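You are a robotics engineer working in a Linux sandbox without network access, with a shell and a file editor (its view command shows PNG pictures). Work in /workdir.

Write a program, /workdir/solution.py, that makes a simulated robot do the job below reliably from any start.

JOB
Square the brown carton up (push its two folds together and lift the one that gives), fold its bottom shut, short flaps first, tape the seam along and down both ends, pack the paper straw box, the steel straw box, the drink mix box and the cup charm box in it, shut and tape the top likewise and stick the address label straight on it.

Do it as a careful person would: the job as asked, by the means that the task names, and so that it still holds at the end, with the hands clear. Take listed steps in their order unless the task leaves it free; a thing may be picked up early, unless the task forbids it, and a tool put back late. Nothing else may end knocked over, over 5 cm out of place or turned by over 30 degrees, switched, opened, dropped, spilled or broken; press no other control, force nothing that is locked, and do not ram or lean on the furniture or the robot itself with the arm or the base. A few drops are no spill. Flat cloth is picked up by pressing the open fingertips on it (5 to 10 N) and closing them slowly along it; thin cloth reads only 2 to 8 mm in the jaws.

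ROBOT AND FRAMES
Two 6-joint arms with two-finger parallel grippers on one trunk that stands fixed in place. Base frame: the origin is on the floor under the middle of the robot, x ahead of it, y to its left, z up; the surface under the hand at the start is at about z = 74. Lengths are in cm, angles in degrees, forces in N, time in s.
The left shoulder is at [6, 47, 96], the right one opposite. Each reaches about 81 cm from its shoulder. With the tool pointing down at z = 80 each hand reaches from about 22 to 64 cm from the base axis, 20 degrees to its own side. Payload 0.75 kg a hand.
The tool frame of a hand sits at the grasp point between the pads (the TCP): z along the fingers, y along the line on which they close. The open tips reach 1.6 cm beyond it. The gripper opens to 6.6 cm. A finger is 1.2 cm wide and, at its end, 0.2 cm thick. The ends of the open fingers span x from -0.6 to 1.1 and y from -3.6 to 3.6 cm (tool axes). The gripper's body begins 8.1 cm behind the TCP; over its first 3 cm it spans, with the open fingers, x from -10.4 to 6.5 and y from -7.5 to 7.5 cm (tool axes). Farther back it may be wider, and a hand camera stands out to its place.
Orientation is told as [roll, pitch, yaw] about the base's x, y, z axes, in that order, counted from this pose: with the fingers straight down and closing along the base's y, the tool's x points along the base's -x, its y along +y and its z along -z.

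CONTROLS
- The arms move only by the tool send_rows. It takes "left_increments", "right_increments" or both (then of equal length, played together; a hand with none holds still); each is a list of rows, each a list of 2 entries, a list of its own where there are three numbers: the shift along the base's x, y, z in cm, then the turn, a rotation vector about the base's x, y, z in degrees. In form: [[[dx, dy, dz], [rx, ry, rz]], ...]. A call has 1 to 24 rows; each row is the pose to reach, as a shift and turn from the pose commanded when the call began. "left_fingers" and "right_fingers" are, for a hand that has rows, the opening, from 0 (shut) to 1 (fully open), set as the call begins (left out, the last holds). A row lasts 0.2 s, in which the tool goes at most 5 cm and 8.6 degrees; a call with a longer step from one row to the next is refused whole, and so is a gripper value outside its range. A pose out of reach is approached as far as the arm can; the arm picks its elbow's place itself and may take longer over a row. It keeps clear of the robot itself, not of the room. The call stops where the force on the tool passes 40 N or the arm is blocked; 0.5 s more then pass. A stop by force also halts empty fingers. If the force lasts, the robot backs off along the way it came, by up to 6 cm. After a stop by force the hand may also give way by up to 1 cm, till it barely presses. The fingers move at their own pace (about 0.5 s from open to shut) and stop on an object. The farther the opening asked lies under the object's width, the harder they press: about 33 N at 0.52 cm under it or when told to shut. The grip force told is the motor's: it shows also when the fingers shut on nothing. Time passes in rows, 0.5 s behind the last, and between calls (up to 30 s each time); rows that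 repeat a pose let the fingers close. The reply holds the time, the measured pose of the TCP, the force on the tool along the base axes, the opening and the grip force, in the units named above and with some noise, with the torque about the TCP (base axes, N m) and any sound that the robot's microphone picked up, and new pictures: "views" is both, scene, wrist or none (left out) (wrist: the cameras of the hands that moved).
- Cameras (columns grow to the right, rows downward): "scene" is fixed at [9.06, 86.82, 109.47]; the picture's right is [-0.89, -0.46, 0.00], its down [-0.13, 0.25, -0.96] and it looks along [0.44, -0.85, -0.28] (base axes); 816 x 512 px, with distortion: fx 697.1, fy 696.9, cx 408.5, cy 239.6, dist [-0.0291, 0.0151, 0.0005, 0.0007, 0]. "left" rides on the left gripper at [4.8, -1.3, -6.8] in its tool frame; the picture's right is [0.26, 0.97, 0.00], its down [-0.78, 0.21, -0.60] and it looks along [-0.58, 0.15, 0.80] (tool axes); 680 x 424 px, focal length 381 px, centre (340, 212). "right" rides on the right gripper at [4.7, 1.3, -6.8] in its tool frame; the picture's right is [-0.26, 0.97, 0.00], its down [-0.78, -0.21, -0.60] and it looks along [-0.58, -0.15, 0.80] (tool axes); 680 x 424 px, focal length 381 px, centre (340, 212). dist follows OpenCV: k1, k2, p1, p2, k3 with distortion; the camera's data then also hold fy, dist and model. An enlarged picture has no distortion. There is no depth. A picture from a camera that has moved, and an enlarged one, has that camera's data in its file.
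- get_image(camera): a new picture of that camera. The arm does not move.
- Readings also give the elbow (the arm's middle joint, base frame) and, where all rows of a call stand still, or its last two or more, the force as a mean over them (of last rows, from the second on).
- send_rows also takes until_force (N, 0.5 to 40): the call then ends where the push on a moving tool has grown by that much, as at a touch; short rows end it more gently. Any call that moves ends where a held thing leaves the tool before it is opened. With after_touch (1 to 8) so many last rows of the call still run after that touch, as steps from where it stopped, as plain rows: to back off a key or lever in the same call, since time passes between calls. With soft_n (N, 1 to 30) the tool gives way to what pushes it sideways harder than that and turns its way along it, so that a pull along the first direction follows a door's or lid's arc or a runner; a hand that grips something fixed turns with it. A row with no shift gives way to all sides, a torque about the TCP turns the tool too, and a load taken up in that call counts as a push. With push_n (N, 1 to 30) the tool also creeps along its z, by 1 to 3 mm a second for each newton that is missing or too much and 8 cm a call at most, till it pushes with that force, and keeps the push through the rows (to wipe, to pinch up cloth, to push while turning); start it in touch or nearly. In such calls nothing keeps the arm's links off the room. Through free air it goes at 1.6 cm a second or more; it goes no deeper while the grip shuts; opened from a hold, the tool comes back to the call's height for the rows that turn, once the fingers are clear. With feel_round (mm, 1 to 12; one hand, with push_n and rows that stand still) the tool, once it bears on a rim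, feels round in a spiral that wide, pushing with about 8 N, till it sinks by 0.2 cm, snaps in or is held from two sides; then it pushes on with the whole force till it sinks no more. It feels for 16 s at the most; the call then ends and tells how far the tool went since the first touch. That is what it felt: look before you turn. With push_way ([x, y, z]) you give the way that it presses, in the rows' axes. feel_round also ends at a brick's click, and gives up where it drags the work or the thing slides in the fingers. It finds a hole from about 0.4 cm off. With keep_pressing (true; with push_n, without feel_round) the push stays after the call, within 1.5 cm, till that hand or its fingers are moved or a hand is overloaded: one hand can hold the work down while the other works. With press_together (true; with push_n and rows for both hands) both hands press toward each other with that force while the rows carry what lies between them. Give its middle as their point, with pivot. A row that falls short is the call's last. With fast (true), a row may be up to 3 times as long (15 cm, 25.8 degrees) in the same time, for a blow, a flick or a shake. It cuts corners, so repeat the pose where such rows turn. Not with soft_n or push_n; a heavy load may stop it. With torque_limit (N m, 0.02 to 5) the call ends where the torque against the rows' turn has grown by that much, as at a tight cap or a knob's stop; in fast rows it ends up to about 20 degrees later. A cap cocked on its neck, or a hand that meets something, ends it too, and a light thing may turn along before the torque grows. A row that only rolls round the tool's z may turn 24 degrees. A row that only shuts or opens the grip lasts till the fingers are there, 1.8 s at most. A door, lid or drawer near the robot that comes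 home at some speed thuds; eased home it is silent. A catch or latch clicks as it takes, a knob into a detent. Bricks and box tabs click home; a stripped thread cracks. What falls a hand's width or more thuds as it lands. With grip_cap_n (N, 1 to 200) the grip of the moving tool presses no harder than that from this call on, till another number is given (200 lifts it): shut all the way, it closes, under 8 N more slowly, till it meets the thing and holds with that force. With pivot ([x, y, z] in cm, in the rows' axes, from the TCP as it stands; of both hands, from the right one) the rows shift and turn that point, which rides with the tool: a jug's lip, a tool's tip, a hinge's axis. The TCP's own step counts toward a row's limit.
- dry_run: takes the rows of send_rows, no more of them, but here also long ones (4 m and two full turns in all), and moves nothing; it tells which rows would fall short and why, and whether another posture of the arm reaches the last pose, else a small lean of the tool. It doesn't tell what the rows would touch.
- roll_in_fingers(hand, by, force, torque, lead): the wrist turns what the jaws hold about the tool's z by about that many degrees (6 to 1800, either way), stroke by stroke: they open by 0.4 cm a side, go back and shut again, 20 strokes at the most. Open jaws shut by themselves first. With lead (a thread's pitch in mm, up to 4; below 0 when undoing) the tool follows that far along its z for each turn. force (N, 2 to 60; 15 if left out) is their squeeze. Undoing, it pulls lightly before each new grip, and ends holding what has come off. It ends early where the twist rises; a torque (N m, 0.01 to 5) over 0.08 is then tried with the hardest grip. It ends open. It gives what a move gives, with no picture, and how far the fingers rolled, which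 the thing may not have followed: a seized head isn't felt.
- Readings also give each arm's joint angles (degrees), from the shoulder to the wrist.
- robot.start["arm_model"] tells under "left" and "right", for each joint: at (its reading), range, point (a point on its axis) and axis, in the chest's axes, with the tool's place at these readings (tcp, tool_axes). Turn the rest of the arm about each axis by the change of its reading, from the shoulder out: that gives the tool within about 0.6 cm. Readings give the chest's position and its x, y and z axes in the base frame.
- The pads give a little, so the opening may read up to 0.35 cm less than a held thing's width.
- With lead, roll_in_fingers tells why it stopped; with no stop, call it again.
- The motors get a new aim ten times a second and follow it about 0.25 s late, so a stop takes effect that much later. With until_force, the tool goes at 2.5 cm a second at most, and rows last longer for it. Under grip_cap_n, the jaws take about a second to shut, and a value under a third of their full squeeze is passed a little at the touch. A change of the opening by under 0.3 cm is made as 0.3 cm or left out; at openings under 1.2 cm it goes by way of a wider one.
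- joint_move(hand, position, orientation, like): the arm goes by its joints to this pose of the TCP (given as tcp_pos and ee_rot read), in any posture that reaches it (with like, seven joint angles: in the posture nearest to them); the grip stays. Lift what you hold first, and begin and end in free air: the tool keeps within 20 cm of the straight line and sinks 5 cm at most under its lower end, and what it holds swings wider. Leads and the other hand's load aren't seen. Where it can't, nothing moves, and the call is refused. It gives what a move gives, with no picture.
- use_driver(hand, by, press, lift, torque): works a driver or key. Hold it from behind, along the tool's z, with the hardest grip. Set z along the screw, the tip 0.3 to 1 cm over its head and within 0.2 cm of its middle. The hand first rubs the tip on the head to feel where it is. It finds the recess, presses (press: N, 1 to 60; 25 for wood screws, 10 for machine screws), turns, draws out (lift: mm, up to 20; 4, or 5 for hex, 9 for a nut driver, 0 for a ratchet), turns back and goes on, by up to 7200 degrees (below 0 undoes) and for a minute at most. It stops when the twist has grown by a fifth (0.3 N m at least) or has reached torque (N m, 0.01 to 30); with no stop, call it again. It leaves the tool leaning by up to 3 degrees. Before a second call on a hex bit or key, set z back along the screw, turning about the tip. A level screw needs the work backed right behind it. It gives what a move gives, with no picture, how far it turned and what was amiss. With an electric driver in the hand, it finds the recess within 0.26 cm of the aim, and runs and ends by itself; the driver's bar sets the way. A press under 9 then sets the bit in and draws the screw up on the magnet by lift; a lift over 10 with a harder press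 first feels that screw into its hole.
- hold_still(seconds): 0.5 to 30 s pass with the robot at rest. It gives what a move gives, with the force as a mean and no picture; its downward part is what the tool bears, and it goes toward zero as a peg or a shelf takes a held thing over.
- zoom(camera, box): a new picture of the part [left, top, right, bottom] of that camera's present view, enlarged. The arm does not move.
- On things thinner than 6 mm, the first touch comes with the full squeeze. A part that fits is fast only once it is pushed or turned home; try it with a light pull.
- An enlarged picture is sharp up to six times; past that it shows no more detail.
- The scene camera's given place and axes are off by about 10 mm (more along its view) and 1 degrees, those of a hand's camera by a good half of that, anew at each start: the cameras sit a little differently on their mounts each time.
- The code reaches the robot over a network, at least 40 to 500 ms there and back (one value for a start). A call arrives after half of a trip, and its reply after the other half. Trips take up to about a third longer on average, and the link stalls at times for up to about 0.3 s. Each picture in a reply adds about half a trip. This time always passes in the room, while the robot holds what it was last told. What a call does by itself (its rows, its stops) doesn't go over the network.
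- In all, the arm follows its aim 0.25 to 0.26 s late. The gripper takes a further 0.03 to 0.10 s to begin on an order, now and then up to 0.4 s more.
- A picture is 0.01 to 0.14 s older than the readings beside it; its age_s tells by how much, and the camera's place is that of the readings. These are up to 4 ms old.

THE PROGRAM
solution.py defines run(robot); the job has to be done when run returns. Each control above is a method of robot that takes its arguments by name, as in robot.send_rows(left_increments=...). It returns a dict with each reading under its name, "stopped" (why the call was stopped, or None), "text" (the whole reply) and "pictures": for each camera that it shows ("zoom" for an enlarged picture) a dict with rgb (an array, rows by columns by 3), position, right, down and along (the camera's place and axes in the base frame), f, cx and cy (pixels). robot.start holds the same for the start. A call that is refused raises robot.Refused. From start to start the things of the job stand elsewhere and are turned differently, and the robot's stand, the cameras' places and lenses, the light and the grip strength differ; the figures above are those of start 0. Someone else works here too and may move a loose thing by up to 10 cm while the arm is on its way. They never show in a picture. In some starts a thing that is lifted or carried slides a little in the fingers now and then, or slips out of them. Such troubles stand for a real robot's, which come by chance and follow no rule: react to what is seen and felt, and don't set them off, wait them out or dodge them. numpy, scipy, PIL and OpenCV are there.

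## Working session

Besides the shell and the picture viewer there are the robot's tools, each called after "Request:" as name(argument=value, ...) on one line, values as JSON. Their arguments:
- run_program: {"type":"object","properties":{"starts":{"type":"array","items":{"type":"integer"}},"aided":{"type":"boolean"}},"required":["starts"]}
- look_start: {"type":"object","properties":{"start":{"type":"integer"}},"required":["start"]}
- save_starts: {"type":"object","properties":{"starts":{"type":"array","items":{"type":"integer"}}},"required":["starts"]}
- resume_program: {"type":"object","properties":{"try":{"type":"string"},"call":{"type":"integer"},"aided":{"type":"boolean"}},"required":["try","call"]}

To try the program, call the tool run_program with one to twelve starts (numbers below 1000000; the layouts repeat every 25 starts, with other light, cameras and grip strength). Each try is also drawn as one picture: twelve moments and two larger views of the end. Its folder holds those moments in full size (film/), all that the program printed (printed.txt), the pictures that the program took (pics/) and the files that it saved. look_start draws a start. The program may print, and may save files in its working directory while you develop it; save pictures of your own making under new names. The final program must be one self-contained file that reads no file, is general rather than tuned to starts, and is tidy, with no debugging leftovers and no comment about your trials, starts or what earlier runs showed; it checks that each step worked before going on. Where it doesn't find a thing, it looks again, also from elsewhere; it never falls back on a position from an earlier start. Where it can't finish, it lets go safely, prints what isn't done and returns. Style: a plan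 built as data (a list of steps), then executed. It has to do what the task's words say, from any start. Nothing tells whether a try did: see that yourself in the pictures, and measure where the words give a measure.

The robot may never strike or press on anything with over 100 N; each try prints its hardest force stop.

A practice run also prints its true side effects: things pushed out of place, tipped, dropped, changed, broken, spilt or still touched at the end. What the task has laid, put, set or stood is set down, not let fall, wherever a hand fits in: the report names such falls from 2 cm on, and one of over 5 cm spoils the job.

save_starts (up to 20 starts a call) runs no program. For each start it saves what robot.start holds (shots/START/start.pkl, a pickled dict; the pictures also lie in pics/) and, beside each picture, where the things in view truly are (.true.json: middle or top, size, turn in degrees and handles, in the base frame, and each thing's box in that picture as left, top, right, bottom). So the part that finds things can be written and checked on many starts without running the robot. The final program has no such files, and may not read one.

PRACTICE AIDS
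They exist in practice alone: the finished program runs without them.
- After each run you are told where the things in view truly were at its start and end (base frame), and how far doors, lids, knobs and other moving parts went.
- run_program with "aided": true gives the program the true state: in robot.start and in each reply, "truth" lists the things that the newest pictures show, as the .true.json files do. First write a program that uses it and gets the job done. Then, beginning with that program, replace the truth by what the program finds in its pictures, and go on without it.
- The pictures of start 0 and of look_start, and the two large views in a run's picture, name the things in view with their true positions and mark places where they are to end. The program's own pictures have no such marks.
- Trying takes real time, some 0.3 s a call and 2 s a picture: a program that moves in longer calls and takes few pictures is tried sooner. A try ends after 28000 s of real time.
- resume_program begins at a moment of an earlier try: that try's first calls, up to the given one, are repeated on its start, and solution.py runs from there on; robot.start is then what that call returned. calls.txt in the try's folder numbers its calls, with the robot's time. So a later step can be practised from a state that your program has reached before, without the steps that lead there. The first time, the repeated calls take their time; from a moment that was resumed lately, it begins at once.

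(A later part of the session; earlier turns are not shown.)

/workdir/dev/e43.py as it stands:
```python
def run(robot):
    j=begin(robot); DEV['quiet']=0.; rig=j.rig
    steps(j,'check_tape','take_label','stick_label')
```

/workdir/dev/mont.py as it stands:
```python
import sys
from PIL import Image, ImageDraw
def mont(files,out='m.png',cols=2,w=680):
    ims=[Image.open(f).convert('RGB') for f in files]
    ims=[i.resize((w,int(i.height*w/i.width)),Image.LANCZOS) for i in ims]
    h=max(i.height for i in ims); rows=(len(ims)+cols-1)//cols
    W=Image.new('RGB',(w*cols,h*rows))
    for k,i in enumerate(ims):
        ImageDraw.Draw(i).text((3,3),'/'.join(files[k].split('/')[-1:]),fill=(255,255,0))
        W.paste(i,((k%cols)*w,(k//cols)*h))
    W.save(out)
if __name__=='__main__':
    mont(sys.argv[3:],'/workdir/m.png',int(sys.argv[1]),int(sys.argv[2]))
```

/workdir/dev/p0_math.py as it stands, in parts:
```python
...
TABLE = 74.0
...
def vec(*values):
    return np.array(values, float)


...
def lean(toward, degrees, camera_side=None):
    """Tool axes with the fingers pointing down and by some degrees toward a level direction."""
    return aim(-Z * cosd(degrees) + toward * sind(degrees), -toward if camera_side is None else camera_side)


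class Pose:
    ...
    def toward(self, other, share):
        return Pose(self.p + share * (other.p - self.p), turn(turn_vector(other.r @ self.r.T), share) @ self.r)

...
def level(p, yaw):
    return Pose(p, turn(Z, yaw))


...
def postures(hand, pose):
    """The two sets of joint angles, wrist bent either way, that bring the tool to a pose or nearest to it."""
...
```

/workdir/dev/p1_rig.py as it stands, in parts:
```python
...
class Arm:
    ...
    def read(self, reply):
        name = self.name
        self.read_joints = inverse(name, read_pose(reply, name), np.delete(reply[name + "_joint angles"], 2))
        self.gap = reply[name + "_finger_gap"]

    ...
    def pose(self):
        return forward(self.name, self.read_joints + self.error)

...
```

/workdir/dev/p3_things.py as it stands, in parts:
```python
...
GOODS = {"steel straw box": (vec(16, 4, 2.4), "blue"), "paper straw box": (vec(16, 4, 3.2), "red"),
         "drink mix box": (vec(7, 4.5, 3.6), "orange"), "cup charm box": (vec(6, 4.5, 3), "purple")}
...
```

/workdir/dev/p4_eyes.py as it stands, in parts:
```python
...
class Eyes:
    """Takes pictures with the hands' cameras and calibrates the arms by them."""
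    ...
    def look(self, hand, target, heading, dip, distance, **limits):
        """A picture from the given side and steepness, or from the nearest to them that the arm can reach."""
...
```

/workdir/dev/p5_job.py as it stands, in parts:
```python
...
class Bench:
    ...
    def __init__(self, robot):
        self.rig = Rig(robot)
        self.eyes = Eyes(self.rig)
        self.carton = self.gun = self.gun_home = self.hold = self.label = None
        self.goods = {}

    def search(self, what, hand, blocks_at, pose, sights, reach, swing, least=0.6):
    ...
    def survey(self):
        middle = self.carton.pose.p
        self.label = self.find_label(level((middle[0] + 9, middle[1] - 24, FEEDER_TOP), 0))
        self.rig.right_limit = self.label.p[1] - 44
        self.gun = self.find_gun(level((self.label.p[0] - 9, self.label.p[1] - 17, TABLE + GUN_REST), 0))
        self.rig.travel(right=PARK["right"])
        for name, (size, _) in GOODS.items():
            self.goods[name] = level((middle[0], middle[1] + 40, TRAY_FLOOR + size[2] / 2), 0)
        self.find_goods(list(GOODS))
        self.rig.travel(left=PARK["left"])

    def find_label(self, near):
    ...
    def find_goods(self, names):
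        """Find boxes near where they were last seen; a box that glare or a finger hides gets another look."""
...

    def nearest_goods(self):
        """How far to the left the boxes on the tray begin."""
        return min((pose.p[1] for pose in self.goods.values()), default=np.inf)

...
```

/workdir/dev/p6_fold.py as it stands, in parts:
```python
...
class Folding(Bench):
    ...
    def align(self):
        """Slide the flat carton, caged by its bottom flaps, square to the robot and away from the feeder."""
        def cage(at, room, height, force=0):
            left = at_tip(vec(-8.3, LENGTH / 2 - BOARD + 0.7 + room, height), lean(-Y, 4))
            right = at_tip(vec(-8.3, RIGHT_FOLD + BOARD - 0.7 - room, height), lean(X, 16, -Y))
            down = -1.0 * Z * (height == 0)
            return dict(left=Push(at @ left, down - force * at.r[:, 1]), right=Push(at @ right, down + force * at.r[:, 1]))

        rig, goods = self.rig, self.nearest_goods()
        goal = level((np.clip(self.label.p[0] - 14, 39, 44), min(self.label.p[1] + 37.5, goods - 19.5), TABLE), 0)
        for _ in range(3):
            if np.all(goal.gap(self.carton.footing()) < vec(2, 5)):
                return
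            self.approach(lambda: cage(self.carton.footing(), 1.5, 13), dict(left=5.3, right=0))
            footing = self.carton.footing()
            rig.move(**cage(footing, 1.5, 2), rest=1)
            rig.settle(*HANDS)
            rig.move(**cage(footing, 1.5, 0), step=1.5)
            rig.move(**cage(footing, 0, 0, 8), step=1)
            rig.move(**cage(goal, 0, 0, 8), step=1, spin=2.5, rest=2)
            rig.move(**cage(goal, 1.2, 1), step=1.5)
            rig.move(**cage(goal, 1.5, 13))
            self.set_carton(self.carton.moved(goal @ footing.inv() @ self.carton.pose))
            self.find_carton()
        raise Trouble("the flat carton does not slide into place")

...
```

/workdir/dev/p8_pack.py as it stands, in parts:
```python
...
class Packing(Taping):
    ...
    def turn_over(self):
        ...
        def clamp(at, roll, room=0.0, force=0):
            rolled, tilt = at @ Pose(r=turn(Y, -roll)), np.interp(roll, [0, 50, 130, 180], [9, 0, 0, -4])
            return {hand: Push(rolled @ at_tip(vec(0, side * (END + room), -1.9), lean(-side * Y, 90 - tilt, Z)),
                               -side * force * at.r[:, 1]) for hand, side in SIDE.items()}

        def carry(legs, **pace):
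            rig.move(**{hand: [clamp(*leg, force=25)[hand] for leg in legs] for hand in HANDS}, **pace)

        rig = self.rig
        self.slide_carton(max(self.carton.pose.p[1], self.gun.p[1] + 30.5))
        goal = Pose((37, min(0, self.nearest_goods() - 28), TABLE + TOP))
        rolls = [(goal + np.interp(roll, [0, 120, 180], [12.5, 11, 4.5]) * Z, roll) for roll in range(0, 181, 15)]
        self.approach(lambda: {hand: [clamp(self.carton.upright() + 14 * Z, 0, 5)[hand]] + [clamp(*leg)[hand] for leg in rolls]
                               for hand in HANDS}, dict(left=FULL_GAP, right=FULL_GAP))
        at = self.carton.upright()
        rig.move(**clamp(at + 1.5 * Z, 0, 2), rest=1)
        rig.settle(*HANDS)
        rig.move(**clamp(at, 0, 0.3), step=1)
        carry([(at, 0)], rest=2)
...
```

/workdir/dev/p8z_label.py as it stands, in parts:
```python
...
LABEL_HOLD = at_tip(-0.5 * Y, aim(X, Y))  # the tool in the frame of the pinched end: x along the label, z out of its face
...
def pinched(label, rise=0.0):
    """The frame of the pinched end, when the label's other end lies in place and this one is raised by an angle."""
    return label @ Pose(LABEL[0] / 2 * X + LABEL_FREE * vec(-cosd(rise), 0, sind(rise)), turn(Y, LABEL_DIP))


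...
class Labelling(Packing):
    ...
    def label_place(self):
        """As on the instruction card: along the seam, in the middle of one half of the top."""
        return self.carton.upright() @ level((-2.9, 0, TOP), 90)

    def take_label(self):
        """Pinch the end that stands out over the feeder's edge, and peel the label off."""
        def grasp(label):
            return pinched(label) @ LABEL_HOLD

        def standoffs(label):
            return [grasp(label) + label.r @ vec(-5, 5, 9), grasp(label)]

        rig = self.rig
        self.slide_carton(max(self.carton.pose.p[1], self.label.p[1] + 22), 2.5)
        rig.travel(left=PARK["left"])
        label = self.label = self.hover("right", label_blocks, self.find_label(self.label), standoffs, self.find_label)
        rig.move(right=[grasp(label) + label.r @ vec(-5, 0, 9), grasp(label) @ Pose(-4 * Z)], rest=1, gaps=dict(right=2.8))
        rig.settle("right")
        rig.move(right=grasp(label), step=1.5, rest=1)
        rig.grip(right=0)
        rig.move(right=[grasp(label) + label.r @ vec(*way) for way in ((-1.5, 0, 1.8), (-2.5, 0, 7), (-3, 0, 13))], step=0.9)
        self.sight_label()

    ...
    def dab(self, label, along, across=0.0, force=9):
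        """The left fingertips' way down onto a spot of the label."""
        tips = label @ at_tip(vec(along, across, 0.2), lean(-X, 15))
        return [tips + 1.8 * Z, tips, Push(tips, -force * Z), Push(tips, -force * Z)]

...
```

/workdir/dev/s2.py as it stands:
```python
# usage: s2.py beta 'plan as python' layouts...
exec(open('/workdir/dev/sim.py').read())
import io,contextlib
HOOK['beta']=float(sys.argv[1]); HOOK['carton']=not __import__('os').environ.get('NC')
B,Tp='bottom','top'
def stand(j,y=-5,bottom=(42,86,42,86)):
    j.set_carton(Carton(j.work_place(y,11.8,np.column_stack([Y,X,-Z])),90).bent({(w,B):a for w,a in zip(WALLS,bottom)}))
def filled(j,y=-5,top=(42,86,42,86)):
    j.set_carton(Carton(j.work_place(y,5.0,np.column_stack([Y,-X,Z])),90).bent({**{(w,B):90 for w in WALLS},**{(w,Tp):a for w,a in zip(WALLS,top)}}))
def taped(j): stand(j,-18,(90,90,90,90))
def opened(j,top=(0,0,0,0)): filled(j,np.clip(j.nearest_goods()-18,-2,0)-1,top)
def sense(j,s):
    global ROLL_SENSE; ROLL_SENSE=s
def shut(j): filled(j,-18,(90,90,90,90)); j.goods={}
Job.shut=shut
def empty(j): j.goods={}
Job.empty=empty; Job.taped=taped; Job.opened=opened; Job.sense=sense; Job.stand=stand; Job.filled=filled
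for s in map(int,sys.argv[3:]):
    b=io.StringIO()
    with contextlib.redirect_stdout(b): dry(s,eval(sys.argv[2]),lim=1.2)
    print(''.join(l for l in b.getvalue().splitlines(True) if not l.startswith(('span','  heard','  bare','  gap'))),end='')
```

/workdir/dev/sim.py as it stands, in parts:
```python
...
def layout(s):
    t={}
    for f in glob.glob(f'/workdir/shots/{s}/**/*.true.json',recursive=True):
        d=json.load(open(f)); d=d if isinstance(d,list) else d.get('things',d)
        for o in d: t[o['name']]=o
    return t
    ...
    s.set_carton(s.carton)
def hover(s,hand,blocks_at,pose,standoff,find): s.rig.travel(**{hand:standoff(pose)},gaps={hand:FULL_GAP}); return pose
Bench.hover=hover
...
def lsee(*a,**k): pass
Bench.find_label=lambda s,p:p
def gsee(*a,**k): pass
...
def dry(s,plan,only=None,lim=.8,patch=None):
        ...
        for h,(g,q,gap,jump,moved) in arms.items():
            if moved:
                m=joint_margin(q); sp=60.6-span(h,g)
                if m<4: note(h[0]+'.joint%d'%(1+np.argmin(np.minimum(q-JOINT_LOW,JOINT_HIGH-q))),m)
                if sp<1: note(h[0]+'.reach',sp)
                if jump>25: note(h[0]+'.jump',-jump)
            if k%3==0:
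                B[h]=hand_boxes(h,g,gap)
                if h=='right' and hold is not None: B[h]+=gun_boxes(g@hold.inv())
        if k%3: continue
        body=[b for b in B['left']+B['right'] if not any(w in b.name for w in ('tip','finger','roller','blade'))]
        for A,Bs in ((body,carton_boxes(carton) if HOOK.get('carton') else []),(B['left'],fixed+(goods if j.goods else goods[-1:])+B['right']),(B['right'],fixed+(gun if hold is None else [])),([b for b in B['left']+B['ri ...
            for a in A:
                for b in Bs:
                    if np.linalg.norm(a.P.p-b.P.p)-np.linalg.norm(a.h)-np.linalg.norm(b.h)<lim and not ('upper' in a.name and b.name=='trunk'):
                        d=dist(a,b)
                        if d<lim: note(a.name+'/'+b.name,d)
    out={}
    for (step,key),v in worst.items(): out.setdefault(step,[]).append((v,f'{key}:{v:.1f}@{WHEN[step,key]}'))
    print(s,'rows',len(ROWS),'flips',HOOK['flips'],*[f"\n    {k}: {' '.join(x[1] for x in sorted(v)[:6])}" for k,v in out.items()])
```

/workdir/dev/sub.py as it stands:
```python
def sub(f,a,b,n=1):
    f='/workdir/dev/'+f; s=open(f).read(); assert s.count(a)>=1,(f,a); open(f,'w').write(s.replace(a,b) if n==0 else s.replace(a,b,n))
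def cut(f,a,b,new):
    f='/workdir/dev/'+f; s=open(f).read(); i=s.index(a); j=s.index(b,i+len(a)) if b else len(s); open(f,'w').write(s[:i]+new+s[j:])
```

Request:
resume_program(try="099_start6", call=825, aided=true)

```text
start 6: the program ran to its end; ended at 1533 s after 48 calls; force stops 0; side effects: parcel label is still touched; picture: runs/101_start6/film.png
truly, at the start (base frame, cm): brown carton middle [46.4, 9.2, 74.2], turned -80.0 degrees; paper straw box middle [45.8, 50.0, 76.0], turned -7.0 degrees; brown carton inside top [42.3, 8.4, 81.3], turned -80.0 degrees; steel straw box middle [44.9, 42.8, 75.6], turned -7.0 degrees; drink mix box middle [49.2, 34.8, 76.2], turned -7.0 degrees; cup charm box middle [38.9, 36.1, 75.9], turned -7.0 degrees; address label middle [54.4, -22.0, 81.5], turned -90.0 degrees; red tape gun middle [44.9, -39.5, 76.9], turned 5.0 degrees; white goods tray middle [44.9, 42.7, 74.6], turned -97.0 degrees; brown carton left bottom flap middle [37.9, 11.2, 74.8], turned to 0.0 degrees (shut 90.0, open 0.0); brown carton left wall middle [45.8, 12.6, 74.8], turned to 2.0 degrees (shut 90.0, open 0.0); brown carton front bottom flap middle [38.2, 7.7, 74.2], turned to 0.0 degrees (shut 90.0, open 0.0); brown carton left top flap middle [53.7, 14.0, 74.8], turned to 0.0 degrees (shut 90.0, open 0.0); brown carton front top flap middle [54.7, 10.6, 74.2], turned to 0.0 degrees (shut 90.0, open 0.0)
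truly, at the end (base frame, cm): brown carton middle [46.0, 0.3, 79.0], turned -90.0 degrees; address label middle [57.9, -10.6, 104.5], turned -49.0 degrees; brown carton right top flap middle [38.8, -6.8, 83.4], turned to 90.0 degrees (shut 90.0, open 0.0); brown carton front top flap middle [42.5, 0.3, 83.8], turned to 90.2 degrees (shut 90.0, open 0.0); label feeder middle [57.0, -22.0, 77.7], turned -90.0 degrees; brown carton right wall middle [38.8, -10.3, 79.0], turned to 90.1 degrees (shut 90.0, open 0.0); brown carton back top flap middle [35.2, 0.4, 83.8], turned to 90.3 degrees (shut 90.0, open 0.0); brown carton left top flap middle [38.9, 7.5, 83.4], turned to 90.0 degrees (shut 90.0, open 0.0); brown carton right bottom flap middle [38.8, -6.8, 74.5], turned to 89.7 degrees (shut 90.0, open 0.0); brown carton front bottom flap middle [42.5, 0.3, 74.2], turned to 90.0 degrees (shut 90.0, open 0.0); brown carton back wall middle [31.7, 0.4, 79.0], turned to 89.9 degrees (shut 90.0, open 0.0); red tape gun middle [44.7, -39.3, 76.9], turned 5.0 degrees; brown carton back bottom flap middle [35.2, 0.4, 74.2], turned to 90.0 degrees (shut 90.0, open 0.0); brown carton left wall middle [38.9, 11.0, 79.0], turned to 90.1 degrees (shut 90.0, open 0.0); carton leaflet middle [77.9, 7.1, 87.3], turned -92.0 degrees
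truly, parts that move: brown carton left bottom flap turns from 90 (shut) to 0 (open) degrees: 0 at the start, 0 to 0 on the way, 0 at the end; brown carton left wall turns from 90 (shut) to 0 (open) degrees: 2 at the start, 2 to 90.1 on the way, 90.1 at the end; brown carton front bottom flap turns from 90 (shut) to 0 (open) degrees: 0 at the start, 0 to 90 on the way, 90 at the end; brown carton left top flap turns from 90 (shut) to 0 (open) degrees: 0 at the start, 0 to 90 on the way, 90 at the end; brown carton front top flap turns from 90 (shut) to 0 (open) degrees: 0 at the start, 0 to 90.2 on the way, 90.2 at the end; brown carton right top flap turns from 90 (shut) to 0 (open) degrees: 90 at the start, 90 to 90 on the way, 90 at the end; brown carton right wall turns from 90 (shut) to 0 (open) degrees: 90.1 at the start, 90.1 to 90.1 on the way, 90.1 at the end; brown carton back top flap turns from 90 (shut) to 0 (open) degrees: 90.3 at the start, 90.3 to 90.3 on the way, 90.3 at the end
== take_label
glance #829 sup=0.39 p=[39.5 -9.2 79. ] yaw=91 ez=1.00 o=90 b=90,90,95,90 t=95,90,89,90 ERR=[ 0.2  8.8 -0. ][0. 0. 0.] o-0 ft5
carton #833 sup=0.64 p=[ 39.8 -17.8  79. ] yaw=91 ez=1.00 o=92 b=90,90,95,90 t=95,90,89,90 ERR=[ 0.5  0.2 -0. ][0. 0. 0.] o2 ft5
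carton #846 sup=0.64 p=[39.1  0.7 79. ] yaw=90 ez=1.00 o=90 b=90,90,95,90 t=95,90,89,90 ERR=[ 0.2  0.3 -0. ][-0. -0.  0.] o0 ft5
label #850 sup=0.92 p=[ 54.8 -21.4  81.5] yaw=0.0  err=[0.4 0.6 0. ] 0.0
hover #853 sup=0.59 p=[ 54.8 -21.3  81.5] yaw=-0.1
held #866 sup=0.06 numbers=[ 0.  -0.  -0.1 27.5]
held #868 sup=0.02 numbers=[ -0.1   0.  -17.7  29.6]
held #872 sup=0.03 numbers=[ -0.   -0.  -12.1  28.1]
TROUBLE the label is not seen in the hand
  true end #873 p=[38.8  0.4 79. ] yaw=90 ez=1.00 o=90 b=90,90,90,90 t=90,90,90,90
```

```bash
cd /workdir && ls runs/101_start6 runs/101_start6/film; python3 dev/mont.py 3 600 runs/101_start6/v0853*.jpg runs/101_start6/v0872*.jpg $(ls runs/101_start6/pics/*zoom.png | tail -1); tail -30 runs/101_start6/calls.txt | cut -c1-150
```

```text
runs/101_start6:
calls.txt
film
film.png
pics
printed.txt
solution.py
v0829_001_glance.jpg
v0829_002_glance.jpg
v0829_glance.pkl
v0833_003_carton.jpg
v0833_004_carton.jpg
v0833_carton.pkl
v0846_005_carton.jpg
v0846_006_carton.jpg
v0846_carton.pkl
v0850_007_label.jpg
v0850_label.pkl
v0853_008_hover.jpg
v0853_hover.pkl
v0866_009_held.jpg
v0866_010_held.jpg
v0866_held.pkl
v0868_011_held.jpg
v0868_012_held.jpg
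v0868_013_held.jpg
v0868_held.pkl
v0872_014_held.jpg
v0872_015_held.jpg
v0872_016_held.jpg
v0872_017_held.jpg
v0872_held.pkl

runs/101_start6/film:
00_1440s.png
01_1440s.png
02_1440s.png
03_1520s.png
04_1520s.png
05_1520s.png
06_1520s.png
07_1520s.png
08_1520s.png
09_1533s.png
10_1533s.png
11_1533s.png
844 1477.9 s get_image
845 1481.8 s send_rows
846 1481.9 s get_image
847 1487.3 s send_rows
848 1488.1 s send_rows
849 1490.5 s send_rows
850 1490.7 s get_image
851 1496.1 s send_rows
852 1498.1 s send_rows
853 1498.2 s get_image
854 1500.0 s send_rows
855 1501.0 s send_rows
856 1502.0 s send_rows
857 1503.4 s send_rows
858 1505.0 s send_rows
859 1508.9 s send_rows
860 1513.9 s send_rows
861 1515.1 s send_rows
862 1520.2 s send_rows
863 1521.2 s send_rows
864 1521.3 s get_image
865 1523.2 s send_rows
866 1523.3 s get_image
867 1525.9 s send_rows
868 1526.0 s get_image
869 1527.2 s send_rows
870 1531.0 s joint_move
871 1532.4 s send_rows
872 1532.6 s get_image
873 1533.0 s zoom
```

View /workdir/m.png

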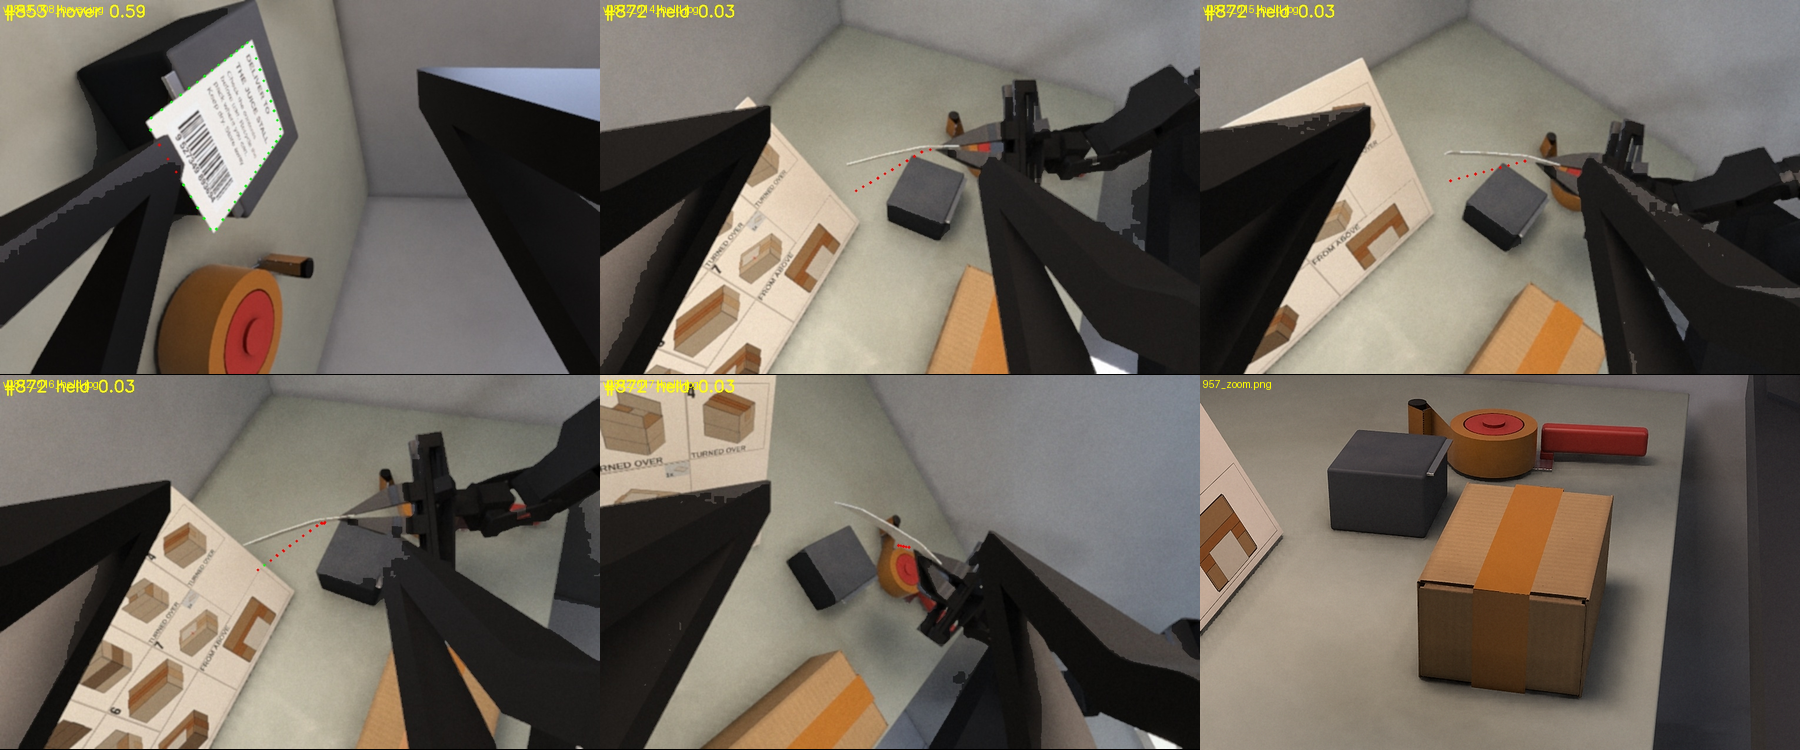

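```bash
cd /workdir && cat > /tmp/t1.py <<'E'
exec(open('/workdir/dev/sim.py').read())
for s in range(25):
    t=layout(s); l=t['address label']; label=level(l['centre'],l['yaw']+90)
    g=pinched(label)@LABEL_HOLD
    x=np.clip(label.p[0]-15,36.5,39); y=max(-18,label.p[1]+22)
    place=level((x-2.9,y,TABLE+9.96),90); e=pinched(place)@LABEL_HOLD
    print(s,label.p[:2],round(label.yaw),'grasp',[q.round() for q in postures('right',g)],'place',[q.round() for q in postures('right',e)][0])
E
python3 /tmp/t1.py
```

```text
0 [ 59.3 -26.8] 10 grasp [array([  28.,   36.,  123., -158.,   50.,  -98.]), array([ 28.,  36., 123.,  22., -50.,  82.])] place [ 30.  33. 119. 108.  59. -62.]
1 [ 59.4 -27. ] 0 grasp [array([  34.,   37.,  119., -138.,   51., -107.]), array([ 34.,  37., 119.,  42., -51.,  73.])] place [ 30.  33. 119. 107.  59. -62.]
2 [ 58.  -27.1] 1 grasp [array([  35.,   36.,  123., -139.,   53., -105.]), array([ 35.,  36., 123.,  41., -53.,  75.])] place [ 30.  33. 119. 107.  59. -62.]
3 [ 59.2 -37.1] 10 grasp [array([  10.,   33.,  131., -180.,   54.,  -90.]), array([ 10.,  33., 131.,   0., -54.,  90.])] place [ 14.  30. 128.  95.  66. -66.]
4 [ 59.4 -37. ] 0 grasp [array([  18.,   34.,  129., -159.,   54.,  -96.]), array([ 18.,  34., 129.,  21., -54.,  84.])] place [ 14.  30. 128.  95.  66. -66.]
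5 [ 54.1 -22.1] 7 grasp [array([  42.,   35.,  126., -139.,   55., -104.]), array([ 42.,  35., 126.,  41., -55.,  76.])] place [ 36.  36. 113. 111.  54. -59.]
6 [ 54.4 -22. ] 0 grasp [array([  46.,   37.,  121., -125.,   55., -110.]), array([ 46.,  37., 121.,  55., -55.,  70.])] place [ 36.  36. 113. 111.  54. -59.]
7 [ 58.3 -37.3] 4 grasp [array([  15.,   33.,  132., -167.,   56.,  -93.]), array([ 15.,  33., 132.,  13., -56.,  87.])] place [ 13.  30. 128.  94.  67. -66.]
8 [ 60.1 -32.2] 1 grasp [array([  25.,   35.,  124., -151.,   52., -100.]), array([ 25.,  35., 124.,  29., -52.,  80.])] place [ 22.  31. 125. 102.  63. -64.]
9 [ 51.  -36.4] -3 grasp [array([  29.,   31.,  143., -147.,   65.,  -93.]), array([ 29.,  31., 143.,  33., -65.,  87.])] place [ 16.  28. 133.  98.  66. -70.]
10 [ 54.3 -32.5] 2 grasp [array([  29.,   32.,  136., -150.,   59.,  -96.]), array([ 29.,  32., 136.,  30., -59.,  84.])] place [ 21.  31. 125. 101.  63. -65.]
11 [ 51.8 -36.9] 6 grasp [array([  18.,   31.,  145., -167.,   66.,  -91.]), array([ 18.,  31., 145.,  13., -66.,  89.])] place [ 15.  28. 132.  97.  66. -69.]
12 [ 56.3 -41.9] 9 grasp [array([  2.,  32., 138., 172.,  60., -88.]), array([  2.,  32., 138.,  -8., -60.,  92.])] place [  8.  29. 129.  90.  68. -67.]
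13 [ 52.9 -37.4] 2 grasp [array([  20.,   31.,  143., -161.,   64.,  -92.]), array([ 20.,  31., 143.,  19., -64.,  88.])] place [ 14.  29. 130.  95.  67. -68.]
14 [ 54.4 -27. ] 0 grasp [array([  39.,   34.,  128., -135.,   57., -103.]), array([ 39.,  34., 128.,  45., -57.,  77.])] place [ 30.  33. 119. 107.  59. -62.]
15 [ 58.6 -36.4] 3 grasp [array([  17.,   33.,  131., -163.,   55.,  -95.]), array([ 17.,  33., 131.,  17., -55.,  85.])] place [ 15.  30. 127.  96.  66. -66.]
16 [ 52.2 -26.4] 4 grasp [array([  40.,   33.,  133., -140.,   59., -100.]), array([ 40.,  33., 133.,  40., -59.,  80.])] place [ 32.  32. 122. 111.  58. -64.]
17 [ 53.3 -37.6] 3 grasp [array([  18.,   31.,  142., -164.,   63.,  -92.]), array([ 18.,  31., 142.,  16., -63.,  88.])] place [ 13.  29. 130.  95.  67. -67.]
18 [ 52.9 -26.5] 5 grasp [array([  38.,   33.,  133., -143.,   58.,  -99.]), array([ 38.,  33., 133.,  37., -58.,  81.])] place [ 31.  32. 121. 110.  58. -63.]
19 [ 51.7 -36.7] 3 grasp [array([  22.,   31.,  145., -161.,   65.,  -92.]), array([ 22.,  31., 145.,  19., -65.,  88.])] place [ 15.  28. 132.  98.  66. -70.]
20 [ 54.4 -32. ] 0 grasp [array([  31.,   33.,  134., -145.,   59.,  -98.]), array([ 31.,  33., 134.,  35., -59.,  82.])] place [ 22.  31. 124. 102.  63. -64.]
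21 [ 54.6 -31.5] 7 grasp [array([  26.,   32.,  136., -159.,   59.,  -95.]), array([ 26.,  32., 136.,  21., -59.,  85.])] place [ 23.  31. 124. 102.  62. -64.]
22 [ 54.4 -27. ] 0 grasp [array([  39.,   34.,  128., -135.,   57., -103.]), array([ 39.,  34., 128.,  45., -57.,  77.])] place [ 30.  33. 119. 107.  59. -62.]
23 [ 54.1 -31.5] 5 grasp [array([  28.,   32.,  136., -154.,   59.,  -95.]), array([ 28.,  32., 136.,  26., -59.,  85.])] place [ 23.  31. 124. 102.  62. -64.]
24 [ 52.  -32.2] -3 grasp [array([  36.,   32.,  137., -138.,   62.,  -98.]), array([ 36.,  32., 137.,  42., -62.,  82.])] place [ 23.  30. 129. 104.  63. -67.]
```

```bash
cd /workdir && python3 - <<'E'
exec(open('/workdir/dev/sub.py').read())
sub('dev/p8z_label.py','''            return [grasp(label) + label.r @ vec(-5, 5, 9), grasp(label)]''','''            carry = [grasp(label.toward(self.label_place(), share)) for share in np.linspace(0, 1, 7)]
            return [grasp(label) + label.r @ vec(-5, 5, 9)] + carry''')
s=open('dev/sim.py').read()
s=s.replace("Bench.find_label=lambda s,p:p","""Bench.find_label=lambda s,p:(s.eyes.look('right',p.p,20,70,36),p)[1]
class FV:
    camera=None
    def slide_score(s,*a): return [0]
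Eyes.shoot=lambda s,h:FV()
def fit_edges(views,build,g,*a): return vec(0,0,0,18),0,1""")
s=s.replace("if h=='right' and hold is not None:","if h=='right' and hold is not None and 'label' not in step:").replace("(gun if hold is None else [])","(gun if hold is None or 'label' in step else [])")
open('dev/sim.py','w').write(s)
E
cat dev/sub.py; head -5 dev/clash.py; python3 dev/s2.py 112 "['shut','take_label','stick_label']" 0 3 6 9 12 13 16 2>&1 | tail -40
```

```text
def sub(f,a,b,n=1):
    f='/workdir/dev/'+f; s=open(f).read(); assert s.count(a)>=1,(f,a); open(f,'w').write(s.replace(a,b) if n==0 else s.replace(a,b,n))
def cut(f,a,b,new):
    f='/workdir/dev/'+f; s=open(f).read(); i=s.index(a); j=s.index(b,i+len(a)) if b else len(s); open(f,'w').write(s[:i]+new+s[j:])
import glob
for f in sorted(glob.glob('/workdir/dev/p[0-9]*.py'))+['/workdir/dev/devlib.py']: exec(open(f).read())
np.set_printoptions(precision=1, suppress=True, linewidth=200)
_g=np.array([[a,b,c] for a in np.linspace(-1,1,7) for b in np.linspace(-1,1,7) for c in np.linspace(-1,1,7) if sum(abs(v)==1 for v in (a,b,c))>=2])
class Box:
Traceback (most recent call last):
  File "/workdir/dev/s2.py", line 20, in <module>
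    with contextlib.redirect_stdout(b): dry(s,eval(sys.argv[2]),lim=1.2)
                                        ~~~^^^^^^^^^^^^^^^^^^^^^^^^^^^^^
  File "<string>", line 51, in dry
  File "<string>", line 46, in take_label
  File "<string>", line 63, in sight_label
  File "<string>", line 55, in overlap
  File "<string>", line 55, in <genexpr>
AttributeError: 'NoneType' object has no attribute 'slide_score'Traceback (most recent call last):
  File "<stdin>", line 2, in <module>
  File "<string>", line 2, in sub
FileNotFoundError: [Errno 2] No such file or directory: '/workdir/dev/dev/p8z_label.py'
```

```bash
cd /workdir && python3 - <<'E'
exec(open('/workdir/dev/sub.py').read())
sub('p8z_label.py','''            return [grasp(label) + label.r @ vec(-5, 5, 9), grasp(label)]''','''            carry = [grasp(label.toward(self.label_place(), share)) for share in np.linspace(0, 1, 7)]
            return [grasp(label) + label.r @ vec(-5, 5, 9)] + carry''')
s=open('dev/sim.py').read()
s=s.replace("Bench.find_label=lambda s,p:p","""Bench.find_label=lambda s,p:(s.eyes.look('right',p.p,20,70,36),p)[1]
class FV:
    camera=None
    def slide_score(s,*a): return [0]
Eyes.shoot=lambda s,h:FV()
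def fit_edges(views,build,g,*a): return vec(0,0,0,18),0,1""")
s=s.replace("if h=='right' and hold is not None:","if h=='right' and hold is not None and 'label' not in step:").replace("(gun if hold is None else [])","(gun if hold is None or 'label' in step else [])")
open('dev/sim.py','w').write(s)
E
python3 dev/s2.py 112 "['shut','take_label','stick_label']" 0 3 6 9 12 13 16 2>&1 | tail -40
```

```text
0 rows 340 flips ['take_label:r'] 
    take_label: r.finger/label:-0.4@147 r.cam/c.right.top:-0.2@48 r.cam/c.back.top:-0.1@48 r.tip/label:-0.0@147 r.cam/c.front.top:0.5@48 r.cam/c.right:0.6@45
3 rows 326 flips ['take_label:r'] 
    take_label: r.finger/label:-0.4@130 r.tip/label:-0.0@130 r.tip/feeder:0.8@130 
    stick_label: l.joint3:-4.8@56 l.reach:-3.3@73
6 rows 334 flips ['take_label:r'] 
    take_label: r.finger/label:-0.4@149 r.cam/c.back.top:-0.2@47 r.cam/c.right.top:-0.2@47 r.tip/label:-0.0@149 r.cam/c.right:0.0@47 r.cam/c.front.top:0.5@47
9 rows 330 flips ['take_label:r'] 
    take_label: r.finger/label:-0.4@134 r.tip/label:-0.0@134 r.tip/feeder:0.8@134 
    stick_label: l.joint3:-4.8@52 l.reach:-1.5@69
12 rows 234 flips ['take_label:r'] 
    take_label: r.finger/label:-0.4@36 r.tip/label:-0.0@36 r.tip/feeder:0.8@36 
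    stick_label: l.reach:-5.8@75 l.joint3:-4.8@58
13 rows 331 flips ['take_label:r'] 
    take_label: r.finger/label:-0.4@132 r.tip/label:-0.0@132 r.tip/feeder:0.8@132 
    stick_label: l.joint3:-4.8@56 l.reach:-3.0@73
16 rows 334 flips ['take_label:r'] 
    park: r.reach:0.8@0 
    take_label: r.finger/label:-0.4@148 r.cam/c.right.top:-0.2@49 r.cam/c.back.top:-0.1@49 r.tip/label:-0.0@148 r.cam/c.right:0.3@49 r.cam/c.front.top:0.5@49
```

```bash
cd /workdir && python3 - <<'E'
exec(open('/workdir/dev/sub.py').read())
import re
cut('p5_job.py','    def nearest_goods','    def hover','')
sub('p5_job.py','''        self.find_goods(list(GOODS))
''','''        self.find_goods(list(GOODS))
        self.goods_edge = min(pose.p[1] for pose in self.goods.values())
''')
sub('p5_job.py','''        self.goods = {}
''','''        self.goods, self.goods_edge = {}, np.inf  # the boxes still on the tray, and how far to the left they begin
''')
for f in ('p6_fold.py','p7_tape.py','p8_pack.py'): sub(f,'self.nearest_goods()','self.goods_edge',0)
sub('p6_fold.py','rig, goods = self.rig, self.goods_edge','rig = self.rig'); sub('p6_fold.py','goods - 19.5','self.goods_edge - 19.5')
sub('s2.py','j.nearest_goods()','j.goods_edge')
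sub('sim.py',"    fixed=[","    j.goods_edge=min(p.p[1] for p in j.goods.values())\n    fixed=[")
sub('p8z_label.py','max(self.carton.pose.p[1], self.label.p[1] + 22), 2.5','max(self.label.p[1] + 22, -12), 2.5')
sub('p8z_label.py','lean(-X, 15)','lean(-X, 35)')
sub('e43.py','rig=j.rig','rig=j.rig; j.goods_edge=34.8')
E
NC=1 python3 dev/s2.py 112 "['shut','take_label','stick_label']" 0 3 6 9 12 13 16 20 2>&1 | tail -40; dev/b.sh e43.py 099_start6 check_tape
```

```text
0 rows 337 flips ['take_label:r'] 
    take_label: r.finger/label:-0.4@147 r.tip/label:-0.0@147 r.tip/feeder:0.8@147
3 rows 325 flips ['take_label:r'] 
    take_label: r.finger/label:-0.4@133 r.tip/label:-0.0@133 r.tip/feeder:0.8@133
6 rows 329 flips ['take_label:r'] 
    take_label: r.finger/label:-0.4@149 r.tip/label:-0.0@149 r.tip/feeder:0.8@149
9 rows 326 flips ['take_label:r'] 
    take_label: r.finger/label:-0.4@134 r.tip/label:-0.0@134 r.tip/feeder:0.8@134
12 rows 332 flips ['take_label:r'] 
    take_label: r.finger/label:-0.4@138 r.tip/label:-0.0@138 r.tip/feeder:0.8@138
13 rows 323 flips ['take_label:r'] 
    take_label: r.finger/label:-0.4@135 r.tip/label:-0.0@135 r.tip/feeder:0.8@135
16 rows 333 flips ['take_label:r'] 
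    park: r.reach:0.8@0 
    take_label: r.finger/label:-0.4@148 r.tip/label:-0.0@148 r.tip/feeder:0.8@148
20 rows 317 flips ['take_label:r'] 
    take_label: r.finger/label:-0.4@132 r.tip/label:-0.0@132 r.tip/feeder:0.8@132
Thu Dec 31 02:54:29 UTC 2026resume 099_start6 call 825
```

Request:
resume_program(try="099_start6", call=825, aided=true)

```text
start 6: the program ran to its end; ended at 1554 s after 70 calls; force stops 0; side effects: none; picture: runs/102_start6/film.png
truly, at the start (base frame, cm): brown carton middle [46.4, 9.2, 74.2], turned -80.0 degrees; paper straw box middle [45.8, 50.0, 76.0], turned -7.0 degrees; brown carton inside top [42.3, 8.4, 81.3], turned -80.0 degrees; steel straw box middle [44.9, 42.8, 75.6], turned -7.0 degrees; drink mix box middle [49.2, 34.8, 76.2], turned -7.0 degrees; cup charm box middle [38.9, 36.1, 75.9], turned -7.0 degrees; address label middle [54.4, -22.0, 81.5], turned -90.0 degrees; red tape gun middle [44.9, -39.5, 76.9], turned 5.0 degrees; white goods tray middle [44.9, 42.7, 74.6], turned -97.0 degrees; brown carton left bottom flap middle [37.9, 11.2, 74.8], turned to 0.0 degrees (shut 90.0, open 0.0); brown carton left wall middle [45.8, 12.6, 74.8], turned to 2.0 degrees (shut 90.0, open 0.0); brown carton front bottom flap middle [38.2, 7.7, 74.2], turned to 0.0 degrees (shut 90.0, open 0.0); brown carton left top flap middle [53.7, 14.0, 74.8], turned to 0.0 degrees (shut 90.0, open 0.0); brown carton front top flap middle [54.7, 10.6, 74.2], turned to 0.0 degrees (shut 90.0, open 0.0)
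truly, at the end (base frame, cm): brown carton middle [46.0, 0.1, 79.0], turned -91.0 degrees; address label middle [35.8, 0.6, 84.1], turned -1.0 degrees; brown carton back top flap middle [35.2, 0.3, 83.8], turned to 90.3 degrees (shut 90.0, open 0.0); brown carton left top flap middle [38.9, 7.3, 83.4], turned to 90.0 degrees (shut 90.0, open 0.0); brown carton front top flap middle [42.4, 0.1, 83.8], turned to 90.2 degrees (shut 90.0, open 0.0); brown carton back wall middle [31.6, 0.3, 79.0], turned to 90.0 degrees (shut 90.0, open 0.0); brown carton right top flap middle [38.7, -6.9, 83.4], turned to 90.0 degrees (shut 90.0, open 0.0); brown carton left wall middle [38.9, 10.9, 79.0], turned to 90.0 degrees (shut 90.0, open 0.0); brown carton back bottom flap middle [35.2, 0.3, 74.2], turned to 90.0 degrees (shut 90.0, open 0.0); brown carton right wall middle [38.6, -10.5, 79.0], turned to 90.0 degrees (shut 90.0, open 0.0); brown carton right bottom flap middle [38.7, -6.9, 74.5], turned to 89.7 degrees (shut 90.0, open 0.0); label feeder middle [57.0, -22.0, 77.7], turned -90.0 degrees; red tape gun middle [44.7, -39.3, 76.9], turned 5.0 degrees; carton leaflet middle [77.9, 7.1, 87.3], turned -92.0 degrees; white goods tray middle [44.9, 42.7, 74.6], turned -97.0 degrees
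truly, parts that move: brown carton left bottom flap turns from 90 (shut) to 0 (open) degrees: 0 at the start, 0 to 0 on the way, 0 at the end; brown carton left wall turns from 90 (shut) to 0 (open) degrees: 2 at the start, 2 to 90.1 on the way, 90 at the end; brown carton front bottom flap turns from 90 (shut) to 0 (open) degrees: 0 at the start, 0 to 0 on the way, 0 at the end; brown carton left top flap turns from 90 (shut) to 0 (open) degrees: 0 at the start, 0 to 90 on the way, 90 at the end; brown carton front top flap turns from 90 (shut) to 0 (open) degrees: 0 at the start, 0 to 90.2 on the way, 90.2 at the end; brown carton right top flap turns from 90 (shut) to 0 (open) degrees: 90 at the start, 90 to 90 on the way, 90 at the end; brown carton right wall turns from 90 (shut) to 0 (open) degrees: 90.1 at the start, 90 to 90.1 on the way, 90 at the end; brown carton back top flap turns from 90 (shut) to 0 (open) degrees: 90.3 at the start, 90.3 to 90.3 on the way, 90.3 at the end
ez=1.00 o=89 b=90,90,95,90 t=95,90,89,90 ERR=[ 0.2  9.2 -0. ][0. 0. 1.] o-1 ft5
carton #833 sup=0.67 p=[ 39.8 -17.8  79. ] yaw=91 ez=1.00 o=92 b=90,90,95,90 t=95,90,89,90 ERR=[ 0.5  0.2 -0. ][0. 0. 0.] o2 ft5
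carton #846 sup=0.55 p=[39.1  0.7 79. ] yaw=90 ez=1.00 o=90 b=90,90,95,90 t=95,90,89,90 ERR=[ 0.2  0.4 -0. ][-0. -0.  0.] o0 ft5
label #850 sup=0.92 p=[ 54.8 -21.4  81.5] yaw=0.1  err=[0.4 0.6 0. ] 0.1
hover #854 sup=0.68 p=[ 54.7 -21.4  81.5] yaw=0.0
held #866 sup=0.91 numbers=[-0.1 -0.2  0.4  9.4]
== stick_label
glance #867 sup=0.64 p=[39.   0.4 79. ] yaw=90 ez=1.00 o=91 b=90,90,95,90 t=95,90,89,90 ERR=[ 0.1  0.1 -0. ][ 0. -0. -0.] o1 ft5
  label over #871 g=0.0 tip=[36.5 -2.2 90.2]  {'centre': [35.9, 1.1, 88.0], 'size': [7.6, 11.4, 0.0], 'yaw': 0.0, 'tilt': 34, 'foot_top_z': [85.0, 90.9]}
  label 28 #873 g=0.0 tip=[36.7 -2.1 88.8]  {'centre': [36.0, 1.3, 86.7], 'size': [7.6, 11.4, 0.0], 'yaw': 0.0, 'tilt': 32, 'foot_top_z': [84.0, 89.5]}
  label 25 #875 g=0.0 tip=[36.5 -2.3 88.3]  {'centre': [35.8, 1.3, 86.5], 'size': [7.6, 11.4, 0.0], 'yaw': 0.0, 'tilt': 28, 'foot_top_z': [84.0, 89.0]}
  label 15 #877 g=0.0 tip=[36.5 -2.8 86.6]  {'centre': [35.8, 1.0, 85.7], 'size': [7.6, 11.4, 0.0], 'yaw': 0.0, 'tilt': 18, 'foot_top_z': [84.0, 87.3]}
  label 5 #879 g=0.0 tip=[36.5 -3.2 84.9]  {'centre': [35.8, 0.8, 84.8], 'size': [7.6, 11.4, 0.0], 'yaw': 0.0, 'tilt': 3, 'foot_top_z': [84.0, 85.6]}
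  label held #883 g=0.0 tip=[36.5 -3.3 84.6]  {'centre': [35.8, 0.7, 84.6], 'size': [7.6, 11.4, 0.0], 'yaw': -1.0, 'tilt': 0, 'foot_top_z': [84.0, 85.3]}
  label open #885 g=1.23 tip=[36.5 -3.3 85.3]  {'centre': [35.8, 0.7, 84.7], 'size': [7.6, 11.4, 0.0], 'yaw': -1.0, 'tilt': 0, 'foot_top_z': [84.0, 85.5]}
  label back #887 g=1.23 tip=[36.5 -4.2 85.3]  {'centre': [35.8, 0.6, 84.6], 'size': [7.6, 11.4, 0.0], 'yaw': -1.0, 'tilt': 0, 'foot_top_z': [84.0, 85.1]}
  label back #889 g=1.23 tip=[36.5 -5.2 85.3]  {'centre': [35.8, 0.5, 84.2], 'size': [7.6, 11.4, 0.0], 'yaw': -1.0, 'tilt': 0, 'foot_top_z': [84.0, 84.4]}
  label back #891 g=1.23 tip=[36.5 -6.2 85.3]  {'centre': [35.8, 0.5, 84.2], 'size': [7.6, 11.4, 0.0], 'yaw': -1.0, 'tilt': 0, 'foot_top_z': [84.0, 84.4]}
  label back #893 g=1.23 tip=[36.5 -8.2 85.3]  {'centre': [35.8, 0.5, 84.2], 'size': [7.6, 11.4, 0.0], 'yaw': -1.0, 'tilt': 0, 'foot_top_z': [84.0, 84.4]}
  label off #895 g=1.23 tip=[ 36.5 -13.3  93.4]  {'centre': [35.8, 0.6, 84.1], 'size': [7.6, 11.4, 0.0], 'yaw': -1.0, 'tilt': 0, 'foot_top_z': [84.0, 84.2]}
```

```bash
cd /workdir && python3 dev/mont.py 4 450 runs/102_start6/l*.jpg runs/102_start6/v0866*.jpg
```

```text
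(no output)
```

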